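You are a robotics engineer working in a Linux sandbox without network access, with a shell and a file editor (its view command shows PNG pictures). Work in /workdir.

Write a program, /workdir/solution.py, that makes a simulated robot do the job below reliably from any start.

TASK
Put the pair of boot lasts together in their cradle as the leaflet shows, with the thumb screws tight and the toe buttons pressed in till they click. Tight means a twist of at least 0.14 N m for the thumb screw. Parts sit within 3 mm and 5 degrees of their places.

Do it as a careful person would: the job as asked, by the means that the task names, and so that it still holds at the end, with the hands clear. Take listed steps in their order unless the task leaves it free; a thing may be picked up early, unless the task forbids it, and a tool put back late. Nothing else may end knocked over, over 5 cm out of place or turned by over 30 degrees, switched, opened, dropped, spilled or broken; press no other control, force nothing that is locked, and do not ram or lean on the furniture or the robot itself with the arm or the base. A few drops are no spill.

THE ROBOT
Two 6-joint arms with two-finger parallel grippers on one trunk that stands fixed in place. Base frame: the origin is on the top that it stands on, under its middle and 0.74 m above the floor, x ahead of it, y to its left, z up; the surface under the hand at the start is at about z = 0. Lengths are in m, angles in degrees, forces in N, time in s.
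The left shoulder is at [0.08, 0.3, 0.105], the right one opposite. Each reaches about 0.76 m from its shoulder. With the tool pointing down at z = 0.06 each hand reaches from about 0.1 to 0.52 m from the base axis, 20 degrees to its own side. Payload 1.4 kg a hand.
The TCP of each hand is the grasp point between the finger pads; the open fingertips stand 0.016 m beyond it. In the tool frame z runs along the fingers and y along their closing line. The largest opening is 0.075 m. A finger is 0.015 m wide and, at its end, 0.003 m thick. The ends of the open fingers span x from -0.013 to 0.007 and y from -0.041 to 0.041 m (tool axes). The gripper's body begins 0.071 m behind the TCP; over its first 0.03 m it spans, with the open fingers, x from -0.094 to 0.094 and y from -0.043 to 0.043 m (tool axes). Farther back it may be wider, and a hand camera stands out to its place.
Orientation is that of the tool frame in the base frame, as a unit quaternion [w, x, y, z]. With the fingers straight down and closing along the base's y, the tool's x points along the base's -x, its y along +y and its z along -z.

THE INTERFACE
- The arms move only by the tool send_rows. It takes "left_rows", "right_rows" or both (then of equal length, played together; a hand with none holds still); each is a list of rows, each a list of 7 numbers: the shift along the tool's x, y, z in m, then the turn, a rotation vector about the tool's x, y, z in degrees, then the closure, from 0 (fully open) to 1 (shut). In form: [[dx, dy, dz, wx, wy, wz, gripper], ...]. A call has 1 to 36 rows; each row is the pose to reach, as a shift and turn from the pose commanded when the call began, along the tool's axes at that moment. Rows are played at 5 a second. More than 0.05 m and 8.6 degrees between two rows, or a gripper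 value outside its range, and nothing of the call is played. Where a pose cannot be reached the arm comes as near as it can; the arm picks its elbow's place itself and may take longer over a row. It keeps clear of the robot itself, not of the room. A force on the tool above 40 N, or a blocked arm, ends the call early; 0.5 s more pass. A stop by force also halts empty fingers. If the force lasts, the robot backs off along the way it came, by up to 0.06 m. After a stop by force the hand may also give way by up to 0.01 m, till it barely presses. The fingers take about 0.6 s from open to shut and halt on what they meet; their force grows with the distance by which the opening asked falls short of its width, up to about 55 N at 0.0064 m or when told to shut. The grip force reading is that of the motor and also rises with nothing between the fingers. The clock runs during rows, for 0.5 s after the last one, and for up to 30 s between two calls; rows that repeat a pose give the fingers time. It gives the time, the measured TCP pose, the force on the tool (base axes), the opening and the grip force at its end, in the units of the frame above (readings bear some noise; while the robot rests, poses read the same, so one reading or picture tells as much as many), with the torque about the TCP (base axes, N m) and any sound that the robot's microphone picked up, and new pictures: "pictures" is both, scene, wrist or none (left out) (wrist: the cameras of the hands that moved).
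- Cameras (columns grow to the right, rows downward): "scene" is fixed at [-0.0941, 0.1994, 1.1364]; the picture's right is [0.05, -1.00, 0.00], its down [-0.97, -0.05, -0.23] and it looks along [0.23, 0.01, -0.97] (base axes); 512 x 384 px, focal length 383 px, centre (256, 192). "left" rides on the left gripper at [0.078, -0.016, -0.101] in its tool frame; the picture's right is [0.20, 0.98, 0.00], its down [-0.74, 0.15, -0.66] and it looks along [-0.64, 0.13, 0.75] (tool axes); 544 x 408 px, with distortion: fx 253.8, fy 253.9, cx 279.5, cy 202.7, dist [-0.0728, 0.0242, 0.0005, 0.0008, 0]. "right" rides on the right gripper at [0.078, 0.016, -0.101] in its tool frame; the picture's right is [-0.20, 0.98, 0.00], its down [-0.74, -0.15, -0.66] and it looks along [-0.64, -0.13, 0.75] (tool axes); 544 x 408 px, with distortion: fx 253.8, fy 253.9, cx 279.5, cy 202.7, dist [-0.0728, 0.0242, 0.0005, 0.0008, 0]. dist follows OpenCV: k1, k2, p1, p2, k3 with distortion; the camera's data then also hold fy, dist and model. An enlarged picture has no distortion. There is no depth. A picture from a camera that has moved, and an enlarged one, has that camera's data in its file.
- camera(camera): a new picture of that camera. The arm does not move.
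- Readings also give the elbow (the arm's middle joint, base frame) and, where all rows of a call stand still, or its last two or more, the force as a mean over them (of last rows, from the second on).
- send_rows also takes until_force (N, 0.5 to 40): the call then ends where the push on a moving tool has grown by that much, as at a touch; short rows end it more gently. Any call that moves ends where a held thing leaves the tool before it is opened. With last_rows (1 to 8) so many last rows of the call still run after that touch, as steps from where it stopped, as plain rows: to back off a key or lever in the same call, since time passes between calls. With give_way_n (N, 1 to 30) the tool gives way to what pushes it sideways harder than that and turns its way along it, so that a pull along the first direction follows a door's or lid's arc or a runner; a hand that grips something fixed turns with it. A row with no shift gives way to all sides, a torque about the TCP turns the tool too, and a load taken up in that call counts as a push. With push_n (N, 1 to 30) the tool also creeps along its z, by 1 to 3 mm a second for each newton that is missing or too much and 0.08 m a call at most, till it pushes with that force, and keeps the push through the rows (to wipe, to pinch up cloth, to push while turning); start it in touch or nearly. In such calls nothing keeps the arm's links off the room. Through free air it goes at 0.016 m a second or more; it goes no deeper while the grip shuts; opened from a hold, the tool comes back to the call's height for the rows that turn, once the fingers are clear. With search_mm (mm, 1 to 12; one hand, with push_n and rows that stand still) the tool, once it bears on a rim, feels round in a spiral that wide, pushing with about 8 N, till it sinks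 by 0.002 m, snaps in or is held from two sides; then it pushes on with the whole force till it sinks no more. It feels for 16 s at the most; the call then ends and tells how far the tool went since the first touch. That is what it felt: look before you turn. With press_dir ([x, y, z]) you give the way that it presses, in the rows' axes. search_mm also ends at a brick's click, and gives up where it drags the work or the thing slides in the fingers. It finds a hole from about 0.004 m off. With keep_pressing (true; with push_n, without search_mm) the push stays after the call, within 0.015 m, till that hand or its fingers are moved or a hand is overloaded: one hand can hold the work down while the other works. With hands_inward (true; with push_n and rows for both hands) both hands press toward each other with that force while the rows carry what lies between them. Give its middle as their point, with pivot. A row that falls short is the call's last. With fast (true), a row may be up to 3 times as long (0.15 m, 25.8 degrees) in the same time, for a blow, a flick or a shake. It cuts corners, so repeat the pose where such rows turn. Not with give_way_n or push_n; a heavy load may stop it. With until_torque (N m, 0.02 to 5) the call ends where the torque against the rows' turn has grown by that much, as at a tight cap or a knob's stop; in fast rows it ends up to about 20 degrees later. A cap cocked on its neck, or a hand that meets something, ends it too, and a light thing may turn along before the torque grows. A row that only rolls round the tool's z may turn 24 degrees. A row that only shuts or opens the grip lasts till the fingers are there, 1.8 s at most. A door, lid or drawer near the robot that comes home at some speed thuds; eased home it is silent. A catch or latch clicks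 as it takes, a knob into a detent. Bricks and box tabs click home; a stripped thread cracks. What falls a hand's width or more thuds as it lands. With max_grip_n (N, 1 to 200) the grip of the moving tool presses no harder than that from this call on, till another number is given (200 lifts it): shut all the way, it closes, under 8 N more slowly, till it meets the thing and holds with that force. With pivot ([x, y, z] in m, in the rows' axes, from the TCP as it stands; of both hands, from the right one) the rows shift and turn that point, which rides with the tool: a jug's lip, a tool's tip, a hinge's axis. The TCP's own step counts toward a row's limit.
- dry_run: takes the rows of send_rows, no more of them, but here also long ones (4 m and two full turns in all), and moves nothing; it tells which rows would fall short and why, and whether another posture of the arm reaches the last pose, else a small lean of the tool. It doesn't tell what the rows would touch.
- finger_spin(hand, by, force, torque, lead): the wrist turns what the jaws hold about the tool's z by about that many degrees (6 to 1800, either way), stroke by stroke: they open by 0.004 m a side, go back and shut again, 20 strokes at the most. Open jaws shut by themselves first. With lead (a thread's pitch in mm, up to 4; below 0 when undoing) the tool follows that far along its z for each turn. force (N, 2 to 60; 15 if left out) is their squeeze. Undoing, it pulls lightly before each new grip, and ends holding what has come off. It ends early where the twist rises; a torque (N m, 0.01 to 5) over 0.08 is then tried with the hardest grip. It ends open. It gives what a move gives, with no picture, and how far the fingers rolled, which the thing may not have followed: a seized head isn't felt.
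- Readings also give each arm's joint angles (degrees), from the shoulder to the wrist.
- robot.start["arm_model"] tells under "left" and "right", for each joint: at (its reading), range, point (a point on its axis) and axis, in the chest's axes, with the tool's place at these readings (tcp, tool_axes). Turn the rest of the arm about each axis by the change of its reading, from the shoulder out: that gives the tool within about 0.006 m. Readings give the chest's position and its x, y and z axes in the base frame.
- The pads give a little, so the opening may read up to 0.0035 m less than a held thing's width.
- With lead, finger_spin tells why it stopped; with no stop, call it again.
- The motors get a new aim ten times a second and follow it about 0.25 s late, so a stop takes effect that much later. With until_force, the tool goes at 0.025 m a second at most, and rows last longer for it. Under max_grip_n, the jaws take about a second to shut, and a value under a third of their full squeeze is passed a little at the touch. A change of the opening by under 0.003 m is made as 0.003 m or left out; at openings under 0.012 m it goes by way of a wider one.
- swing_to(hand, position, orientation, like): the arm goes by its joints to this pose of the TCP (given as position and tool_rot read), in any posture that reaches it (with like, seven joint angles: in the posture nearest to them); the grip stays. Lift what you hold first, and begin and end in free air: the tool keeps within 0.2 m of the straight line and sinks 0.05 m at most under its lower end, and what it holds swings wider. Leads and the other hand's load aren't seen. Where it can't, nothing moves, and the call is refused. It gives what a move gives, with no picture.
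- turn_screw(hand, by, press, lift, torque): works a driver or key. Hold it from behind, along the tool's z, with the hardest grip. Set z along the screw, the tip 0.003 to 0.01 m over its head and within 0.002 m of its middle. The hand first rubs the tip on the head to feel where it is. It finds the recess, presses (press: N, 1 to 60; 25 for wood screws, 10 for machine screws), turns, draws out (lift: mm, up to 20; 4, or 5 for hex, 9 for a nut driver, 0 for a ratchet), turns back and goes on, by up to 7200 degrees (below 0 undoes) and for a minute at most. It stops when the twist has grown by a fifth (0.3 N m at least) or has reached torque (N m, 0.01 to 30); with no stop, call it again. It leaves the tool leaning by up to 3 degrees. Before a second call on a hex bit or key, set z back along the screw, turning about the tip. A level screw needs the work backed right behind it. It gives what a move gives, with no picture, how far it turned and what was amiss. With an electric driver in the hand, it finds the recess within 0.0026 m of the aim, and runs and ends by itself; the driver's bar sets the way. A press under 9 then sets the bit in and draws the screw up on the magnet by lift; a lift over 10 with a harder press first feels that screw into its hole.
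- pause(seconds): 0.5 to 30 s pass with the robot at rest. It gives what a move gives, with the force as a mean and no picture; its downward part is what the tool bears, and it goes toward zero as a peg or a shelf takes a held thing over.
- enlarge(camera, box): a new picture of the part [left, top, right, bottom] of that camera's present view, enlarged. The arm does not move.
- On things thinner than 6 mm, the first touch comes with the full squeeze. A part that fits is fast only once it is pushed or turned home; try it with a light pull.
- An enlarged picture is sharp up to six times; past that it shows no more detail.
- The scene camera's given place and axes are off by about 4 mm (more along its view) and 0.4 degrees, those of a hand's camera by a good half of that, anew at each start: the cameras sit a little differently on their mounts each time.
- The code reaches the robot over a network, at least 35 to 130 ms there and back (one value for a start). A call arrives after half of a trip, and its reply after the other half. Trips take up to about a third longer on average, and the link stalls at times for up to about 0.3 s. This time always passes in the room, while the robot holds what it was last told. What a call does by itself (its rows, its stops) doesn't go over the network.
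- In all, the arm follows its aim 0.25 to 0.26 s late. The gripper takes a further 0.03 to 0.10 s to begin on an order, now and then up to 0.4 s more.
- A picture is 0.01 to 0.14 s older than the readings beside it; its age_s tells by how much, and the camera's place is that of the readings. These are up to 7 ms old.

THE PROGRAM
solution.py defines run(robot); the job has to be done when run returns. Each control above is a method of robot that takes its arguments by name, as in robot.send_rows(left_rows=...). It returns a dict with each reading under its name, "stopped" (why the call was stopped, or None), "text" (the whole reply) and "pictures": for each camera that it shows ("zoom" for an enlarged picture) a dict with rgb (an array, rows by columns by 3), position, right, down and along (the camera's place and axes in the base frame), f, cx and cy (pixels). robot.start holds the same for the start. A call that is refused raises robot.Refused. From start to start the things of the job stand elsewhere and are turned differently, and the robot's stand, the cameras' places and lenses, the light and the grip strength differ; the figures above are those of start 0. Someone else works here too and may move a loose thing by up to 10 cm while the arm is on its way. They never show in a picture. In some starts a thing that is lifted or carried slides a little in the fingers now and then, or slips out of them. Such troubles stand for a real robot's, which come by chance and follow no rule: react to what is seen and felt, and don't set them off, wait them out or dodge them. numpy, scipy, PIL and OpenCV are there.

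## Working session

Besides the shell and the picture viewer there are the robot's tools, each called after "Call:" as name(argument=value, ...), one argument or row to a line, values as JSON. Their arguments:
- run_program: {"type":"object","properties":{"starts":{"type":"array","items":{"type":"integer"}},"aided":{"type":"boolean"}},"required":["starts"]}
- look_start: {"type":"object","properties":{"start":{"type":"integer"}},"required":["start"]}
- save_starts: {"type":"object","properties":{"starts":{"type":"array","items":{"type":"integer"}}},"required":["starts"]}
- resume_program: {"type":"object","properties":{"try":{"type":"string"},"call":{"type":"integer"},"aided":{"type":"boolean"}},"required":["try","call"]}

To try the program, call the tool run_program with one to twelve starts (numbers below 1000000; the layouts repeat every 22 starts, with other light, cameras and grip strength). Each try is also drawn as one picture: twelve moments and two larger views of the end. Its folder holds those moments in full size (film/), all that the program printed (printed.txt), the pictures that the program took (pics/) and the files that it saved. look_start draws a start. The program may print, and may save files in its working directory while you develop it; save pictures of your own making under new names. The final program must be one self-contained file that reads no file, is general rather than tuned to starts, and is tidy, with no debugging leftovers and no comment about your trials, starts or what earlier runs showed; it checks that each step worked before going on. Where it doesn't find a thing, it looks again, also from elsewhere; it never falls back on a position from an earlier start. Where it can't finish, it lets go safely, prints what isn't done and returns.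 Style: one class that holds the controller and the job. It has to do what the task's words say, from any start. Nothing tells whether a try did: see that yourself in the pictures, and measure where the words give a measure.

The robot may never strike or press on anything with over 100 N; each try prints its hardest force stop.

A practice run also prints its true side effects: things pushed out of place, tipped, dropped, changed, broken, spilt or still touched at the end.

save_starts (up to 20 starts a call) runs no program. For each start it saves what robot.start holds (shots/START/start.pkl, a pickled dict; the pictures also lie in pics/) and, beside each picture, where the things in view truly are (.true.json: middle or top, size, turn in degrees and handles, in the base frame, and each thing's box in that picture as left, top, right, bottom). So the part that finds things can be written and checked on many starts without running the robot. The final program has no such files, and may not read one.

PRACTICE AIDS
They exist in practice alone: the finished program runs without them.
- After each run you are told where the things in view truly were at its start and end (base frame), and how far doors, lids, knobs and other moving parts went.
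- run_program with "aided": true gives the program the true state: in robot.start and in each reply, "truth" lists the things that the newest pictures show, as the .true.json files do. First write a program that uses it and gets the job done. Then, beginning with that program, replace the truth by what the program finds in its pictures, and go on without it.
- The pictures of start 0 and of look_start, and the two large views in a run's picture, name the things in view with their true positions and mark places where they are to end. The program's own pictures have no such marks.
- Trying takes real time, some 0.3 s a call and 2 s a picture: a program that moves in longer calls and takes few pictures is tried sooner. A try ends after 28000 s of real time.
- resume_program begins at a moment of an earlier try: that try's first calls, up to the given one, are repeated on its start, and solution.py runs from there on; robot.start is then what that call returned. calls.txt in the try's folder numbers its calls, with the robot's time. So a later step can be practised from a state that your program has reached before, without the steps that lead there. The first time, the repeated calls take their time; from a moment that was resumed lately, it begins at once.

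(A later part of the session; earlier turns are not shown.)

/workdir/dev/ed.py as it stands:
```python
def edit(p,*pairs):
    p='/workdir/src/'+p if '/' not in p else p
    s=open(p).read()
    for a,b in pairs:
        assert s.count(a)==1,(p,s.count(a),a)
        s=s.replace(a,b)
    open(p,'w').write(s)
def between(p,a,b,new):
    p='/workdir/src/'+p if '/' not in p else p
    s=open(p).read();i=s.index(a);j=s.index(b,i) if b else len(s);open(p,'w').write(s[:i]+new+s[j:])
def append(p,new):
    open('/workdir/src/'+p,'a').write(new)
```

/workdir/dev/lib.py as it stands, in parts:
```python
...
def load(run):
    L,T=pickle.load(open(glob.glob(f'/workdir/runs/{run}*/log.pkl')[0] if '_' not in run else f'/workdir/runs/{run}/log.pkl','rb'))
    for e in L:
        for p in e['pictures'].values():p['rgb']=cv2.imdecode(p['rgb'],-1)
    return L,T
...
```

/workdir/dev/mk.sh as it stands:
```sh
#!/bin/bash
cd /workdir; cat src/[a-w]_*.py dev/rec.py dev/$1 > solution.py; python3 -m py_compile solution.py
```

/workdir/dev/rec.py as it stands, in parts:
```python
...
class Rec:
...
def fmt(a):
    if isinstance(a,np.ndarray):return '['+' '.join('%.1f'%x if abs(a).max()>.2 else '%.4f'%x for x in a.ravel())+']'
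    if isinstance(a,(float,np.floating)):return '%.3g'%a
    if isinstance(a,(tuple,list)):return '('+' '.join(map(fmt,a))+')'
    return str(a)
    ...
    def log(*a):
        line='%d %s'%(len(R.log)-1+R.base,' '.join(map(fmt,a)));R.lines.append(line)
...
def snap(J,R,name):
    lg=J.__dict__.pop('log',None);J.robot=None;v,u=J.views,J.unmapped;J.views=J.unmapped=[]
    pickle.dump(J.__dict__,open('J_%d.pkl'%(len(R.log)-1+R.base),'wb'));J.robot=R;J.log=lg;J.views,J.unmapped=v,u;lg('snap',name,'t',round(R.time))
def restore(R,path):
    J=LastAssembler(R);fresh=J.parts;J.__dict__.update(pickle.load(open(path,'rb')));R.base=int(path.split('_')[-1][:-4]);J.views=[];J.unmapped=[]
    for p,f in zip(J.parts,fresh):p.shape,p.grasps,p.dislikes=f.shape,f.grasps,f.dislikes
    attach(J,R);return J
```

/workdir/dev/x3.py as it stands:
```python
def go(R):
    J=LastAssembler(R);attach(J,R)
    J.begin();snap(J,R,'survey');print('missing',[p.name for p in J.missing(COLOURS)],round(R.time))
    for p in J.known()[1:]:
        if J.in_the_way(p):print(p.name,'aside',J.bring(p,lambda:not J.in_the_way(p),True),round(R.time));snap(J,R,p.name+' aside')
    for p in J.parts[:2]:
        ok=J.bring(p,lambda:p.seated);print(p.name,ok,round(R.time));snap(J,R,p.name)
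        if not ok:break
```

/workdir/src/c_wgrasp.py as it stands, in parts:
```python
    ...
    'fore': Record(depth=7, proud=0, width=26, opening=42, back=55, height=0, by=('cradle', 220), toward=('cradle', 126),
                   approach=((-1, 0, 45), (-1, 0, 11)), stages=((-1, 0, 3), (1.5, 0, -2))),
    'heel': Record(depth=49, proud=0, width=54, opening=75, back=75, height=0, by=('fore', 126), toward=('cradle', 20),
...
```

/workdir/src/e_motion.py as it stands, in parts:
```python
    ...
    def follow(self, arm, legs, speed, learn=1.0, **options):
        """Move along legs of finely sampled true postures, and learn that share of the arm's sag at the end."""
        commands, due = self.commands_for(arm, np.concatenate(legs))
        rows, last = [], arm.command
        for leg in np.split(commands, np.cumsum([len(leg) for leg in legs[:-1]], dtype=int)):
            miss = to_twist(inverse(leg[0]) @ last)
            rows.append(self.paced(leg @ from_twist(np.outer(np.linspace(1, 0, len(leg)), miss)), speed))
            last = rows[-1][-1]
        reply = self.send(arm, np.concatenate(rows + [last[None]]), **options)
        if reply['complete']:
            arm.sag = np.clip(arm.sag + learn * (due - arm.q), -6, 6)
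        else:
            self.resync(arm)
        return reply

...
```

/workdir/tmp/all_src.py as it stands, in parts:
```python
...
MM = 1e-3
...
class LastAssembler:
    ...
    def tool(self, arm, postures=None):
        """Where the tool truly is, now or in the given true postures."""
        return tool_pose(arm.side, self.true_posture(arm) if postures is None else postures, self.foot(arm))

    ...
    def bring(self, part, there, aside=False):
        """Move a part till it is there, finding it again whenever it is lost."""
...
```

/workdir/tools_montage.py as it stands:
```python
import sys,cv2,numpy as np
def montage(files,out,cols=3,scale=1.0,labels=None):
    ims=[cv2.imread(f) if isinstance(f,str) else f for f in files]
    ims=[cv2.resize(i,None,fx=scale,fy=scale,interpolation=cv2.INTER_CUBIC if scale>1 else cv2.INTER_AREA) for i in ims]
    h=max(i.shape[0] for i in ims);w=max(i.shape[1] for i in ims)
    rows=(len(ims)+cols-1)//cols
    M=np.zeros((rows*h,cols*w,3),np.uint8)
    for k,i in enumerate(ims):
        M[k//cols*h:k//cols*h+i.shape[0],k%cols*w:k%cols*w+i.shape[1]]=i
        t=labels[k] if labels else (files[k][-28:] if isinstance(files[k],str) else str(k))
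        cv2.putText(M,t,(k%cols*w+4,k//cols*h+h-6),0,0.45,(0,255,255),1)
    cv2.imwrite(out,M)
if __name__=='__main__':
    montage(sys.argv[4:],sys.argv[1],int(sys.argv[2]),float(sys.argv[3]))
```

```bash
cd /workdir/dev; ./mk.sh x3.py
```

```text
(no output)
```

Call:
run_program(
  starts=[11,6],
  aided=true,
)

```text
start 11: the program ran to its end; ended at 982 s after 505 calls; force stops 0; side effects: none; picture: runs/014_start11/film.png
truly, at the start (base frame, m): left forepart middle [0.252, 0.08, 0.031], turned -177.0 degrees; left heel part middle [0.417, 0.086, 0.049], turned -177.0 degrees; left instep block middle [0.467, -0.043, 0.024], turned -173.0 degrees; steel thimble middle [0.341, 0.235, 0.026], turned -139.0 degrees; right forepart middle [0.067, 0.556, 0.031], turned -45.0 degrees; right heel part middle [0.307, 0.453, 0.049], turned -178.0 degrees; right instep block middle [0.413, 0.558, 0.024], turned -173.0 degrees; steel thimble middle [0.184, 0.479, 0.021], turned 153.0 degrees; thumb screw middle [0.074, 0.135, 0.007], turned 164.0 degrees; red toe button middle [0.374, 0.15, 0.007], turned -43.0 degrees; thumb screw middle [0.442, 0.639, 0.008], turned -19.0 degrees; blue toe button middle [0.306, 0.36, 0.012], turned 113.0 degrees; brass size insert middle [0.385, -0.235, 0.008], turned -90.0 degrees; thumb nut middle [0.468, -0.218, 0.027], turned 90.0 degrees; black tread block middle [0.301, -0.235, 0.01], turned -97.0 degrees; guide pin middle [0.468, -0.158, 0.027], turned 90.0 degrees
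truly, at the end (base frame, m): left forepart middle [0.153, 0.047, 0.044], turned 119.0 degrees; left heel part middle [0.417, 0.086, 0.049], turned -177.0 degrees; left instep block middle [0.467, -0.043, 0.024], turned -173.0 degrees; steel thimble middle [0.32, 0.229, 0.014], turned -122.0 degrees; right forepart middle [0.067, 0.556, 0.031], turned -45.0 degrees; right heel part middle [0.307, 0.453, 0.049], turned -178.0 degrees; right instep block middle [0.413, 0.558, 0.024], turned -173.0 degrees; steel thimble middle [0.184, 0.479, 0.021], turned 153.0 degrees; thumb screw middle [0.074, 0.135, 0.007], turned 164.0 degrees; thumb screw middle [0.442, 0.639, 0.008], turned -19.0 degrees; blue toe button middle [-0.036, 0.118, 0.007], turned 79.0 degrees; black tread block middle [0.215, -0.236, 0.01], turned -56.0 degrees; black tread block middle [0.301, -0.235, 0.01], turned -97.0 degrees; black tread block middle [0.21, -0.148, 0.01], turned -117.0 degrees; orange tread block middle [0.3, -0.15, 0.01], turned -43.0 degrees; brass size insert middle [0.385, -0.235, 0.008], turned -90.0 degrees
missing [] 68
STOP 44  stopped in row 5 (left hand): the held thing left the tool; the commanded pose is now the measured one []
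left thimble aside False 424
left button aside False 424
right button aside True 492
STOP 337  stopped in row 7 (left hand): the held thing left the tool; the commanded pose is now the measured one []
left fore False 982

start 6: the program ran to its end; ended at 293 s after 156 calls; force stops 0; side effects: none; picture: runs/014_start6/film.png
truly, at the start (base frame, m): left forepart middle [0.213, 0.202, 0.031], turned 168.0 degrees; left heel part middle [0.417, 0.186, 0.049], turned -177.0 degrees; left instep block middle [0.474, 0.083, 0.024], turned -170.0 degrees; steel thimble middle [0.372, 0.009, 0.021], turned -143.0 degrees; right forepart middle [0.206, 0.569, 0.031], turned -28.0 degrees; right heel part middle [0.406, 0.566, 0.049], turned -176.0 degrees; right instep block middle [0.467, 0.672, 0.024], turned 150.0 degrees; steel thimble middle [0.422, 0.752, 0.021], turned 13.0 degrees; thumb screw middle [0.063, 0.102, 0.008], turned -160.0 degrees; thumb screw middle [0.33, 0.751, 0.007], turned 67.0 degrees; blue mould frame middle [0.418, -0.35, 0.016], turned -90.0 degrees; brass size insert middle [0.385, -0.135, 0.008], turned -90.0 degrees; leaflet middle [0.597, -0.35, 0.133], turned -90.0 degrees; leaflet middle [0.597, 0.38, 0.133], turned -90.0 degrees; thumb nut middle [0.468, -0.118, 0.027], turned 90.0 degrees; black tread block middle [0.301, -0.135, 0.01], turned -97.0 degrees
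truly, at the end (base frame, m): left forepart middle [0.277, 0.321, 0.036], turned 180.0 degrees; left heel part middle [0.417, 0.186, 0.049], turned -177.0 degrees; left instep block middle [0.474, 0.083, 0.024], turned -170.0 degrees; steel thimble middle [0.372, 0.009, 0.021], turned -143.0 degrees; right forepart middle [0.278, 0.439, 0.036], turned 180.0 degrees; right heel part middle [0.406, 0.566, 0.049], turned -176.0 degrees; right instep block middle [0.467, 0.672, 0.024], turned 150.0 degrees; steel thimble middle [0.422, 0.752, 0.021], turned 13.0 degrees; thumb screw middle [0.063, 0.102, 0.008], turned -160.0 degrees; red toe button middle [0.097, -0.102, 0.007], turned -75.0 degrees; thumb screw middle [0.33, 0.751, 0.007], turned 67.0 degrees; leaflet middle [0.597, 0.38, 0.133], turned -90.0 degrees; thumb nut middle [0.468, -0.118, 0.027], turned 90.0 degrees; brass size insert middle [0.385, -0.135, 0.008], turned -90.0 degrees; black tread block middle [0.301, -0.135, 0.01], turned -97.0 degrees; guide pin middle [0.468, -0.058, 0.027], turned 90.0 degrees
missing ['right thimble'] 150
left button aside True 206
left fore True 250
right fore True 292
```

```bash
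cd /workdir/runs; grep -v -e ' screw \[' -e ' thimble \[' -e ' button \[' 014_start6/lines.txt | tail -32; echo; cut -c1-130 014_start11/lines.txt | head -60
```

```text
10 instep ((r 0.94) (l 0.63))
17 instep ((l 0.8) (r 0.5))
22 heel ((l 0.78) (r 0.49))
27 fore ((r 0.82) (l 0.47))
66 snap survey t 150
67 move left button (left 8.7 False)
78 closed left button 0.0125 [0.0001 -0.0003 -0.0001 0.0007 -0.0009 0.0009]
81 in hand [1.1 -0.5 -2.2 -0.0 -1.7 0.0]
91 snap left button aside t 206
91 move left fore (left 0.4 True)
100 closed left fore 0.0254 [-0.0004 0.0004 0.0009 0.0019 -0.0007 -0.0014]
103 in hand [-0.2 0.8 1.3 0.2 0.1 0.6]
105 aim left fore True 18.5
109 aim left fore True 1.9
113 aim left fore True 2.3
115 stage (-1 0 3) [0.5 -0.0 7.1 0.0 -0.0 0.1]
117 aim left fore True 1.4
121 aim left fore True 0.7
122 stage (-1 0 3) [-0.9 0.7 3.2 0.3 -0.1 0.2]
123 stage (1.5 0 -2) [0.8 0.8 0.8 0.1 0.2 -0.1]
127 seated? left fore [0.7 1.1 0.3 0.5 -0.1 -0.4]
127 snap left fore t 250
127 move right fore (left 0.3 True)
135 closed right fore 0.0254 [0.0003 0.0001 0.0007 0.0011 -0.0003 0.0017]
137 in hand [-0.1 -0.5 0.5 -0.2 0.3 0.0]
139 aim right fore True 19.9
143 aim right fore True 2.1
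147 aim right fore True 1.7
151 stage (-1 0 3) [-0.5 -0.0 5.2 -0.2 -0.1 0.2]
152 stage (1.5 0 -2) [0.8 -0.3 1.4 -0.2 0.3 0.2]
156 seated? right fore [-0.2 -0.9 0.9 -0.1 -0.0 -0.4]
156 snap right fore t 292

7 fore ((r 0.43))
7 heel ((r 0.83) (l 0.5))
8 right button [0.3 0.4 0.0] 0.68 2
9 left button [0.4 0.2 0.0] 0.66 2
10 left thimble [0.3 0.2 0.0] 0.66 1
11 right thimble [0.2 0.5 0.0] 0.68 1
15 instep ((l 0.9) (r 0.52))
16 left screw [0.0968 0.1554 0.0140] 0.61 2
18 instep ((l 0.43) (l 0.43))
19 right screw [0.4 0.6 0.0] None 0
21 fore ((r 0.83) (r 0.83))
21 instep ((l 0.42) (l 0.4))
22 right screw [0.4 0.7 0.0] 0.83 1
24 fore ((l 0.72) (l 0.71))
24 heel ((l 0.8) (r 0.55))
30 instep ((r 0.85) (l 0.48) (l 0.21) (l 0.2))
30 snap survey t 68
30 move left thimble (left 1.7 False)
40 closed left thimble 0.0187 [0.0009 0.0000 0.0001 0.0009 0.0015 -0.0010]
43 in hand [1.6 -0.8 0.3 -0.1 -0.1 -0.1]
51 left thimble [0.5 -0.2 0.0] None 0
58 left thimble [0.4 0.2 0.0] None 0
63 left thimble [0.3 0.2 0.0] None 0
66 left thimble [0.5 -0.2 0.0] None 0
71 left thimble [0.5 -0.2 0.0] None 0
76 left thimble [0.3 -0.4 0.0] None 0
79 left thimble [0.5 -0.2 0.0] None 0
87 left thimble [0.4 -0.6 0.0] None 0
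88 left thimble [0.3 -0.6 0.0] None 0
91 left thimble [0.3 -0.7 0.0] None 0
96 left thimble [0.5 -0.7 0.0] None 0
99 left thimble [0.5 -0.7 0.0] None 0
102 left thimble [0.3 -0.5 0.0] None 0
113 left thimble [0.5 -0.2 0.0] None 0
119 left thimble [0.4 0.2 0.0] None 0
128 left thimble [0.3 0.2 0.0] None 0
131 left thimble [0.3 0.2 0.0] None 0
136 left thimble [0.3 -0.4 0.0] None 0
154 left thimble [0.4 -0.6 0.0] None 0
161 left thimble [0.5 -0.7 0.0] None 0
172 left thimble [0.3 -0.1 0.0] None 0
196 left thimble [0.3 -0.4 0.0] None 0
202 left thimble [0.3 -0.7 0.0] None 0
203 left thimble [0.3 -0.5 0.0] None 0
208 left thimble [0.3 -0.5 0.0] None 0
215 left thimble [0.2 -0.6 0.0] None 0
227 snap left thimble aside t 424
227 move left button None
227 move left button None
227 move left button None
227 move left button None
227 move left button None
227 move left button None
227 move left button None
227 snap left button aside t 424
228 move right button (left 7.4 False)
239 closed right button 0.0133 [0.0005 -0.0011 -0.0008 -0.0046 0.0015 -0.0008]
242 in hand [2.1 -0.1 -2.7 -0.9 1.4 -0.1]
252 snap right button aside t 492
252 move left fore (left 3 True)
```

View /workdir/runs/014_start11/film.png

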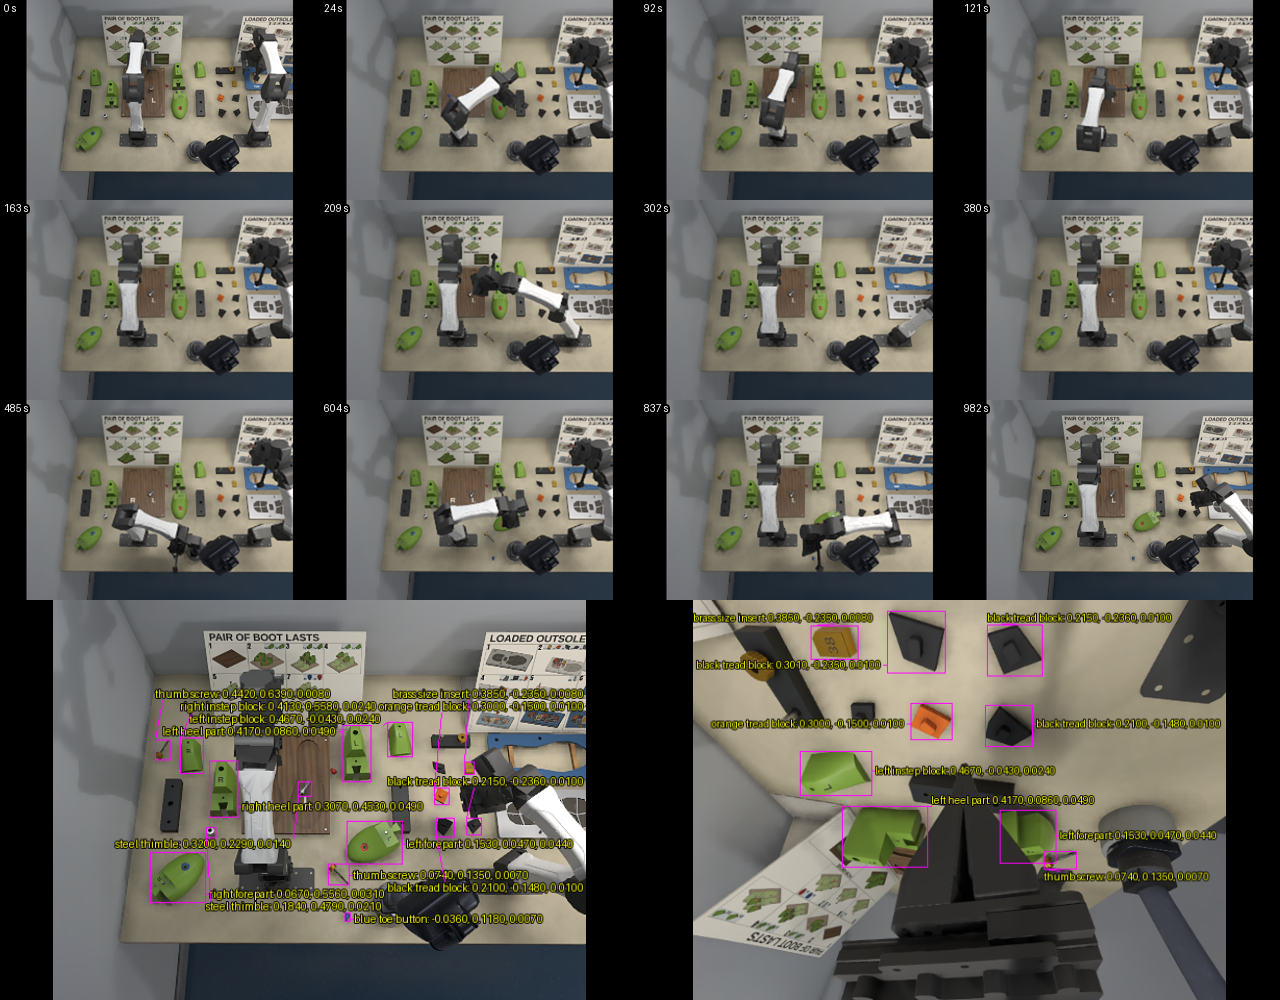

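```bash
cd /workdir/dev; grep -v -e ' screw \[' -e ' thimble \[' -e ' button \[' ../runs/014_start11/lines.txt | sed -n '22,60p' | cut -c1-130; cat > v.py <<'E'
"v.py run calls : list calls, montage of their pictures"
from lib import *
L,T=load(sys.argv[1]);ims=[];lab=[];base=int(open(glob.glob(f'/workdir/runs/{sys.argv[1]}*/lines.txt')[0]).readline().split()[0]) if os.environ.get('B') is None else 0
base=int(os.environ.get('B',0))
for i in eval(sys.argv[2]):
    e=L[i-base]
    for p in e['pictures'].values():ims.append(p['rgb'][...,::-1].copy());lab.append(str(i))
    if 'left_opening' in e and not os.environ.get('Q'):
        h='right' if 'right_rows' in e['kw'] or e['kw'].get('hand')=='right' else 'left';r=e['kw'].get(h+'_rows',[])
        print(i,e['call'][:5],h[0],len(r),'t%.0f'%e['time'],(np.array(e[h+'_position'])*1000).round(1),'F',np.round(e[h+'_wrist_force']),'o%.1f g%.0f'%(e[h+'_opening']*1000,e[h+'_grip_force']),(e['stopped'] or '')[:60],e.get('sound',''))
if os.path.exists('/workdir/tmp/m.png'):os.remove('/workdir/tmp/m.png')
if ims:montage(ims,'/workdir/tmp/m.png',int(sys.argv[3]) if len(sys.argv)>3 else 4,float(sys.argv[4]) if len(sys.argv)>4 else .62,lab)
E
python3 v.py 014_start11 '[*range(35,47),*range(330,340)]'
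```

```text
227 snap left button aside t 424
228 move right button (left 7.4 False)
239 closed right button 0.0133 [0.0005 -0.0011 -0.0008 -0.0046 0.0015 -0.0008]
242 in hand [2.1 -0.1 -2.7 -0.9 1.4 -0.1]
252 snap right button aside t 492
252 move left fore (left 3 True)
259 closed left fore 0.0252 [0.0006 0.0010 -0.0002 0.0039 0.0023 -0.0046]
261 in hand [0.7 0.5 0.9 -0.2 -0.2 0.6]
263 aim left fore True 19.2
267 aim left fore True 10
271 aim left fore False 8
275 stage (-1 0 3) [-10.0 1.0 11.6 0.2 1.9 -0.1]
278 aim left fore False 8.5
283 aim left fore False 7.9
287 stage (-1 0 3) [-7.5 1.3 11.9 0.2 1.4 0.2]
289 aim left fore False 6
293 aim left fore False 5.8
297 stage (-1 0 3) [-6.4 0.8 10.6 0.1 1.1 -0.0]
299 aim left fore False 5.4
303 aim left fore False 5.4
307 stage (-1 0 3) [-3.9 0.2 8.4 0.5 0.5 0.0]
309 aim left fore False 5.4
313 aim left fore False 5.6
317 stage (-1 0 3) [-4.2 0.8 8.3 0.1 0.7 -0.1]
326 move left fore (left 0.3 True)
332 closed left fore 0.0252 [0.0004 -0.0009 0.0001 -0.0039 0.0002 -0.0027]
336 in hand [-0.9 -0.7 2.1 -0.1 0.2 -0.5]
505 snap left fore t 982
35 send_ l 6 t96 [332.7 240.9  65.8] F [ 0.  0. -1.] o33.0 g0  
38 send_ l 5 t98 [338.7 236.   47.7] F [ 2. -0.  1.] o33.0 g0  
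39 send_ l 3 t99 [337.4 238.3  48.7] F [ 0. -1.  0.] o33.0 g0  
40 send_ l 3 t100 [337.1 238.3  48.6] F [ 1. -1.  1.] o18.7 g56  
41 send_ l 6 t102 [336.1 238.8  93.8] F [ 0. -1. -1.] o18.7 g56  
44 send_ l 17 t105 [346.4 158.6 142.5] F [-0.  1. -1.] o0.0 g43 stopped in row 5 (left hand): the held thing left the tool;  
45 swing l 0 t106 [346.8 159.3 142.2] F [-0.  1. -1.] o0.0 g43  
46 send_ l 11 t110 [113.7   3.2  89.5] F [-0. -1.  1.] o0.0 g43  
331 send_ l 5 t588 [129.8 -82.6  30.9] F [-0. -1.  1.] o42.4 g0  
332 send_ l 3 t590 [129.2 -82.4  29.4] F [ 1. -2.  2.] o25.2 g56  
333 send_ l 6 t592 [132.3 -85.5  66.9] F [ 0. -0. -2.] o25.2 g56  
337 send_ l 16 t596 [247.8 -25.6 166.9] F [ 1. -3.  1.] o0.0 g42 stopped in row 7 (left hand): the held thing left the tool;  
338 swing l 0 t597 [246.8 -25.4 167.2] F [ 0. -1.  1.] o0.0 g42  
339 send_ l 11 t600 [145.1  -7.5  83. ] F [ 0. -2.  4.] o0.0 g42  
```

View /workdir/tmp/m.png

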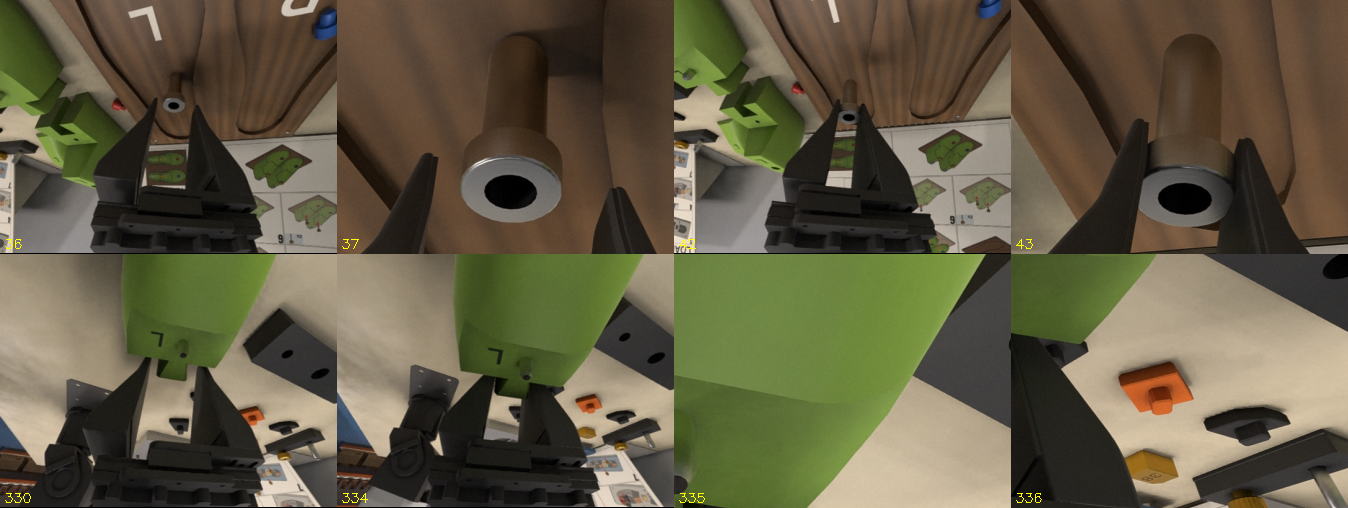

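```bash
cd /workdir/dev; cat > e.py <<'E'
from ed import *
edit('e_motion.py',("""        if reply['complete']:
            arm.sag =""","""        self.log('~', learn, due - arm.q, (self.tool(arm)[:3, 3] - self.tool(arm, legs[-1][-1])[:3, 3]) / MM, legs[-1][-1] - legs[0][0])
        if reply['complete']:
            arm.sag ="""))
edit('c_wgrasp.py',("approach=((-1, 0, 45), (-1, 0, 11)), stages=((-1, 0, 3), (1.5, 0, -2))","approach=((-1.5, 0, 45), (-1.5, 0, 11)), stages=((-1.5, 0, 3), (1.5, 0, -2))"))
edit('/workdir/dev/rec.py',("'%.1f'%x if abs(a).max()>.2 else '%.4f'%x","'%.1f'%x if abs(a).max()>1.5 else '%.2f'%x if abs(a).max()>.03 else '%.4f'%x"))
E
python3 e.py; ls ../runs/014_start6/*.pkl; tail -2 ../runs/014_start6/calls.txt; cat > x4.py <<'E'
def go(R):
    J=restore(R,'/workdir/runs/014_start6/J_156.pkl')
    for p in J.parts[2:8]:
        ok=J.bring(p,lambda:p.seated);print(p.name,ok,round(R.time));snap(J,R,p.name)
        if not ok:break
E
./mk.sh x4.py
```

```text
../runs/014_start6/J_127.pkl
../runs/014_start6/J_156.pkl
../runs/014_start6/J_66.pkl
../runs/014_start6/J_91.pkl
../runs/014_start6/log.pkl
155 292.4 s send_rows
156 292.5 s camera
```

Call:
resume_program(
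  try="014_start6",
  call=156,
  aided=true,
)

```text
start 6: the program ran to its end; ended at 408 s after 83 calls; force stops 0; side effects: none; picture: runs/015_start6/film.png
truly, at the start (base frame, m): left forepart middle [0.213, 0.202, 0.031], turned 168.0 degrees; left heel part middle [0.417, 0.186, 0.049], turned -177.0 degrees; left instep block middle [0.474, 0.083, 0.024], turned -170.0 degrees; steel thimble middle [0.372, 0.009, 0.021], turned -143.0 degrees; right forepart middle [0.206, 0.569, 0.031], turned -28.0 degrees; right heel part middle [0.406, 0.566, 0.049], turned -176.0 degrees; right instep block middle [0.467, 0.672, 0.024], turned 150.0 degrees; steel thimble middle [0.422, 0.752, 0.021], turned 13.0 degrees; thumb screw middle [0.063, 0.102, 0.008], turned -160.0 degrees; thumb screw middle [0.33, 0.751, 0.007], turned 67.0 degrees; blue mould frame middle [0.418, -0.35, 0.016], turned -90.0 degrees; brass size insert middle [0.385, -0.135, 0.008], turned -90.0 degrees; leaflet middle [0.597, -0.35, 0.133], turned -90.0 degrees; leaflet middle [0.597, 0.38, 0.133], turned -90.0 degrees; thumb nut middle [0.468, -0.118, 0.027], turned 90.0 degrees; black tread block middle [0.301, -0.135, 0.01], turned -97.0 degrees
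truly, at the end (base frame, m): left forepart middle [0.277, 0.322, 0.036], turned 180.0 degrees; left heel part middle [0.401, 0.318, 0.054], turned -179.0 degrees; left instep block middle [0.34, 0.32, 0.079], turned -179.0 degrees; steel thimble middle [0.372, 0.009, 0.021], turned -143.0 degrees; right forepart middle [0.278, 0.439, 0.036], turned 180.0 degrees; right heel part middle [0.402, 0.442, 0.054], turned 180.0 degrees; right instep block middle [0.467, 0.672, 0.024], turned 150.0 degrees; steel thimble middle [0.422, 0.752, 0.021], turned 13.0 degrees; thumb screw middle [0.063, 0.102, 0.008], turned -160.0 degrees; red toe button middle [0.097, -0.102, 0.007], turned -75.0 degrees; thumb screw middle [0.33, 0.751, 0.007], turned 67.0 degrees; leaflet middle [0.597, 0.38, 0.133], turned -90.0 degrees; orange tread block middle [0.3, -0.05, 0.01], turned -43.0 degrees; black tread block middle [0.386, -0.051, 0.01], turned -101.0 degrees; black tread block middle [0.21, -0.048, 0.01], turned -117.0 degrees; thumb nut middle [0.468, -0.118, 0.027], turned 90.0 degrees
left heel True 329
right heel True 368
left instep True 407
right instep False 407
```

```bash
cd /workdir/runs; grep -v -e ' screw \[' -e ' thimble \[' -e ' button \[' 015_start6/lines.txt | cut -c1-150
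```

```text
156 move left heel (left 0.4 True)
157 ~ 0.85 [-0.19 0.28 -0.29 -0.45 -0.59 -0.47] [-2.9 1.4 -0.2] [43.0 -1.3 -6.2 -3.3 7.7 45.5]
160 ~ 0.6 [0.38 0.09 0.34 -0.30 0.18 0.25] [1.2 1.7 1.8] [-1.0 3.6 7.6 -11.8 -0.8 -0.9]
162 ~ 0.6 [-0.13 0.14 -0.05 -0.18 -0.19 -0.18] [-0.52 -0.06 0.51] [0.1 1.8 2.4 -4.3 0.1 0.1]
163 closed left heel 0.0584 [-0.0005 0.0001 -0.0005 0.0016 -0.0006 -0.0022]
164 ~ 0.4 [-0.01 -1.10 -0.88 -0.75 0.09 0.09] [-6.7 1.9 -11.1] [-0.0 -1.2 -8.7 9.9 -0.0 -0.0]
165 in hand [-0.84 -0.12 0.70 0.04 0.25 -0.20]
166 ~ 0.85 [0.09 -0.76 -0.83 -0.34 -0.21 0.21] [-3.4 1.0 -8.0] [-21.0 -8.6 -0.2 5.0 -5.8 -22.6]
167 aim left heel True 12.6
168 ~ 0.6 [-0.24 0.07 0.16 -0.35 0.24 -0.05] [-0.3 -1.8 1.3] [0.1 -1.2 5.2 -6.1 -0.2 0.4]
169 ~ 0.6 [0.18 0.08 -0.50 0.40 -0.10 0.02] [-0.5 0.9 -1.7] [-0.17 0.09 0.20 -0.30 0.26 -0.07]
170 ~ 0.6 [-0.25 0.09 0.03 -0.18 -0.09 -0.18] [-0.57 -0.97 0.63] [0.12 0.09 -0.49 0.41 -0.07 0.01]
171 aim left heel True 0.5
172 aim left heel True 0.6
173 ~ 0 [0.12 0.00 0.32 -0.26 0.00 -0.08] [0.5 0.3 1.6] [-0.1 0.0 2.3 -2.4 -0.1 -0.1]
173 stage (0 0 43) [-0.6 -0.3 44.6 0.0 0.1 0.1]
174 ~ 0 [-0.03 -0.20 0.41 -0.31 0.01 0.11] [0.79 -0.11 0.82] [0.1 0.3 3.4 -3.6 0.0 -0.1]
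174 stage (0 0 28) [-0.7 0.1 28.8 -0.0 -0.1 -0.1]
175 ~ 0 [0.16 -0.24 -0.13 0.32 0.02 0.09] [0.6 0.6 -1.7] [-0.0 0.4 3.7 -4.1 0.0 0.1]
175 stage (0 0 11) [-0.6 -0.5 9.3 0.0 -0.0 0.0]
176 ~ 0 [0.02 0.16 0.29 -0.27 0.03 0.08] [0.6 0.1 2.2] [0.1 0.4 2.2 -2.6 0.0 0.1]
176 stage (0 0 -2) [-0.74 -0.08 0.19 0.00 0.19 -0.06]
177 ~ 0 [0.10 0.10 0.30 -0.30 0.10 -0.00] [0.4 0.1 1.6] [0.0000 0.0000 0.0000 0.0000 0.0000 0.0000]
179 ~ 0.4 [0.23 0.90 1.34 0.26 0.05 0.06] [5.6 1.5 11.5] [-0.1 -5.7 -9.9 15.6 -0.0 -0.1]
180 seated? left heel [0.18 -0.08 -0.25 0.28 -0.27 -0.36]
180 snap left heel t 329
180 move right heel (left 0.5 True)
181 ~ 0.85 [0.26 1.35 -0.34 1.06 0.01 0.22] [0.9 3.3 8.0] [-35.1 25.3 -29.2 9.9 -7.8 -31.3]
184 ~ 0.6 [-0.26 0.07 0.22 0.30 0.23 -0.30] [3.2 -0.8 1.4] [1.3 3.3 8.8 -10.2 0.3 1.1]
186 ~ 0.6 [-0.14 -0.38 0.49 -0.36 0.00 0.13] [1.04 -0.41 -0.58] [0.1 1.3 2.5 -3.4 0.2 0.3]
187 closed right heel 0.0584 [0.0008 -0.0006 0.0006 -0.0019 0.0033 0.0046]
188 ~ 0.4 [0.02 -0.83 -1.32 0.07 0.00 0.02] [-4.0 -2.9 -12.0] [0.0 -0.0 -10.2 10.2 0.0 0.0]
189 in hand [0.4 -0.5 1.6 -0.3 0.5 0.2]
190 ~ 0.85 [-0.2 -1.3 0.4 -1.5 0.1 -0.2] [-3.4 -2.7 -6.5] [15.0 -16.7 13.2 0.2 2.3 10.8]
191 aim right heel True 14.2
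192 ~ 0.6 [0.15 0.05 -0.40 0.37 -0.24 0.03] [-0.22 1.16 -1.14] [-0.1 -2.0 6.7 -7.5 0.1 -0.1]
193 ~ 0.6 [-0.00 -0.03 -0.02 -0.19 0.13 0.12] [-0.71 -0.53 -0.31] [0.07 0.07 -0.36 0.41 -0.24 0.02]
194 ~ 0.6 [0.10 -0.02 0.07 0.17 0.02 0.02] [0.64 0.67 0.27] [0.00 -0.02 -0.03 -0.18 0.11 0.11]
195 aim right heel True 1.1
196 ~ 0.6 [-0.09 0.13 -0.53 0.01 0.07 -0.24] [-1.7 -1.5 -1.5] [-0.00 -0.17 0.13 0.07 0.03 0.11]
197 ~ 0.6 [0.13 0.13 0.15 0.12 -0.13 0.43] [0.6 1.5 1.5] [-0.06 0.13 -0.48 0.01 0.06 -0.25]
198 ~ 0.6 [-0.19 -0.16 0.18 -0.08 -0.14 -0.55] [0.50 -0.60 -0.25] [0.08 0.13 0.15 0.09 -0.12 0.41]
199 aim right heel True 1.1
200 ~ 0.6 [0.00 -0.05 0.17 0.01 -0.10 0.29] [0.55 0.65 0.40] [-0.02 -0.23 0.19 -0.03 -0.20 -0.41]
201 ~ 0.6 [0.09 -0.05 -0.12 0.01 0.10 -0.09] [-0.33 -0.20 -0.74] [-0.01 -0.05 0.15 0.01 -0.09 0.29]
202 ~ 0.6 [0.06 -0.05 -0.01 0.01 0.01 0.21] [-0.08 0.34 -0.33] [0.05 -0.05 -0.10 0.01 0.10 -0.08]
203 ~ 0 [-0.05 -0.02 -0.25 0.41 0.01 -0.29] [0.74 -0.25 -1.13] [0.0 -0.0 2.2 -2.3 0.0 0.2]
203 stage (0 0 43) [-0.9 0.2 41.9 0.0 0.1 0.2]
204 ~ 0 [0.14 0.19 -0.10 0.07 0.12 0.18] [-0.17 0.21 0.72] [-0.0 0.2 2.9 -2.9 0.0 -0.3]
204 stage (0 0 28) [-0.0 -0.2 28.7 -0.0 0.2 -0.1]
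205 ~ 0 [-0.01 -0.04 -0.01 0.13 0.02 -0.12] [0.46 -0.01 -0.25] [0.1 0.7 3.2 -3.7 0.1 0.2]
205 stage (0 0 11) [-0.5 0.0 10.8 0.0 0.1 0.1]
206 ~ 0 [0.09 0.17 0.41 -0.41 0.02 -0.12] [0.4 0.3 2.8] [-0.0 0.5 2.3 -2.7 0.0 -0.1]
206 stage (0 0 -2) [-0.55 -0.37 0.85 -0.02 0.17 0.15]
207 ~ 0 [-0.10 -0.00 0.10 0.00 -0.00 0.00] [0.55 -0.23 0.39] [0.0000 0.0000 0.0000 0.0000 0.0000 0.0000]
209 ~ 0.4 [0.3 0.6 2.1 -0.4 0.1 0.1] [4.4 4.0 13.5] [-1.2 -4.9 -10.2 15.2 -0.3 -1.2]
210 seated? right heel [0.12 0.04 0.22 0.21 -0.29 -0.12]
210 snap right heel t 368
210 move left instep (left 1.6 True)
212 ~ 0.85 [-0.35 1.29 0.57 0.31 -0.01 0.08] [2.5 -4.5 13.4] [56.6 16.4 -1.6 -20.3 26.1 62.6]
214 ~ 0.6 [0.48 0.15 -0.46 0.71 0.21 0.14] [2.2 2.7 -0.6] [-1.8 5.1 1.7 -5.2 -0.4 -1.3]
216 ~ 0.6 [0.16 -0.16 0.31 0.01 -0.03 -0.16] [2.0 0.5 0.5] [-0.4 2.4 -0.4 -2.4 0.0 -0.5]
217 ~ 0.6 [-0.36 -0.15 -0.14 -0.06 -0.04 -0.05] [-1.8 -1.4 -1.9] [0.17 -0.15 0.31 0.03 -0.03 -0.15]
218 ~ 0.6 [0.23 -0.05 0.55 -0.35 0.06 -0.05] [1.9 0.4 2.0] [-0.26 -0.15 -0.13 -0.04 -0.04 -0.05]
219 closed left instep 0.0538 [0.0020 -0.0000 -0.0020 -0.0032 -0.0019 -0.0035]
220 ~ 0.4 [-0.02 -0.46 -0.43 -0.17 0.09 -0.01] [-2.6 1.2 -6.2] [-0.0 -1.8 -7.6 9.3 -0.0 -0.0]
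221 in hand [3.0 -0.3 -0.9 0.0 -0.3 -0.4]
222 ~ 0.85 [-0.18 -0.02 -0.55 -0.50 -0.20 -0.02] [-4.0 -0.5 -3.9] [-34.3 -49.0 41.0 0.8 -20.1 -38.9]
223 aim left instep True 25.4
224 ~ 0.6 [-0.39 -0.43 -0.10 0.52 -0.21 -0.36] [1.8 -1.4 -1.7] [0.2 1.6 7.6 -10.5 0.2 0.5]
225 ~ 0.6 [0.33 0.56 0.10 -0.06 0.02 0.19] [0.1 1.6 3.1] [-0.33 -0.43 -0.08 0.55 -0.16 -0.38]
226 ~ 0.6 [-0.07 0.07 -0.10 0.02 0.22 -0.20] [-0.25 -0.93 -0.10] [0.31 0.56 0.09 -0.07 0.02 0.18]
227 aim left instep True 5.8
228 ~ 0.6 [0.17 -0.16 0.02 -0.16 0.05 -0.05] [-0.53 0.42 -0.83] [0.10 1.18 -0.60 -0.76 0.21 0.06]
229 ~ 0.6 [-0.03 -0.07 0.03 -0.15 0.07 0.14] [-0.42 -0.34 -0.33] [0.14 -0.16 0.03 -0.15 0.07 -0.05]
230 ~ 0.6 [0.05 -0.07 0.04 -0.14 -0.22 -0.06] [-0.45 0.58 -0.31] [-0.04 -0.06 0.03 -0.15 0.08 0.13]
231 aim left instep True 0.7
232 aim left instep True 0.6
233 ~ 0 [0.04 0.36 -0.48 0.07 0.16 0.01] [-1.7 -0.5 -0.8] [-0.05 0.32 0.17 -0.66 -0.23 0.14]
233 stage (-1 0 13) [0.7 0.5 12.2 0.1 -0.0 -0.1]
234 ~ 0 [0.12 0.17 0.04 -0.21 0.16 0.20] [-0.59 0.04 0.75] [0.0 0.6 1.2 -1.8 0.2 -0.0]
234 stage (-0.5 0 5) [0.1 -0.1 5.7 0.1 0.0 -0.1]
235 ~ 0 [0.00 0.28 0.30 -0.38 0.17 0.18] [0.1 -0.2 2.6] [0.1 0.4 1.5 -1.9 0.2 0.2]
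235 stage (0 0 -2) [-0.20 0.22 0.51 0.05 0.21 -0.20]
236 ~ 0 [-0.10 -0.00 0.00 0.00 -0.00 -0.10] [0.03 -0.37 0.01] [0.0000 0.0000 0.0000 0.0000 0.0000 0.0000]
238 ~ 0.4 [0.22 0.38 0.33 0.43 -0.02 0.11] [2.7 1.2 4.4] [-0.2 -7.6 -5.3 12.9 -0.1 -0.2]
239 seated? left instep [1.7 0.3 1.1 -0.6 0.1 -0.6]
239 snap left instep t 407
239 move right instep None
239 move right instep None
239 move right instep None
239 move right instep None
239 move right instep None
239 move right instep None
239 move right instep None
239 snap right instep t 407
```

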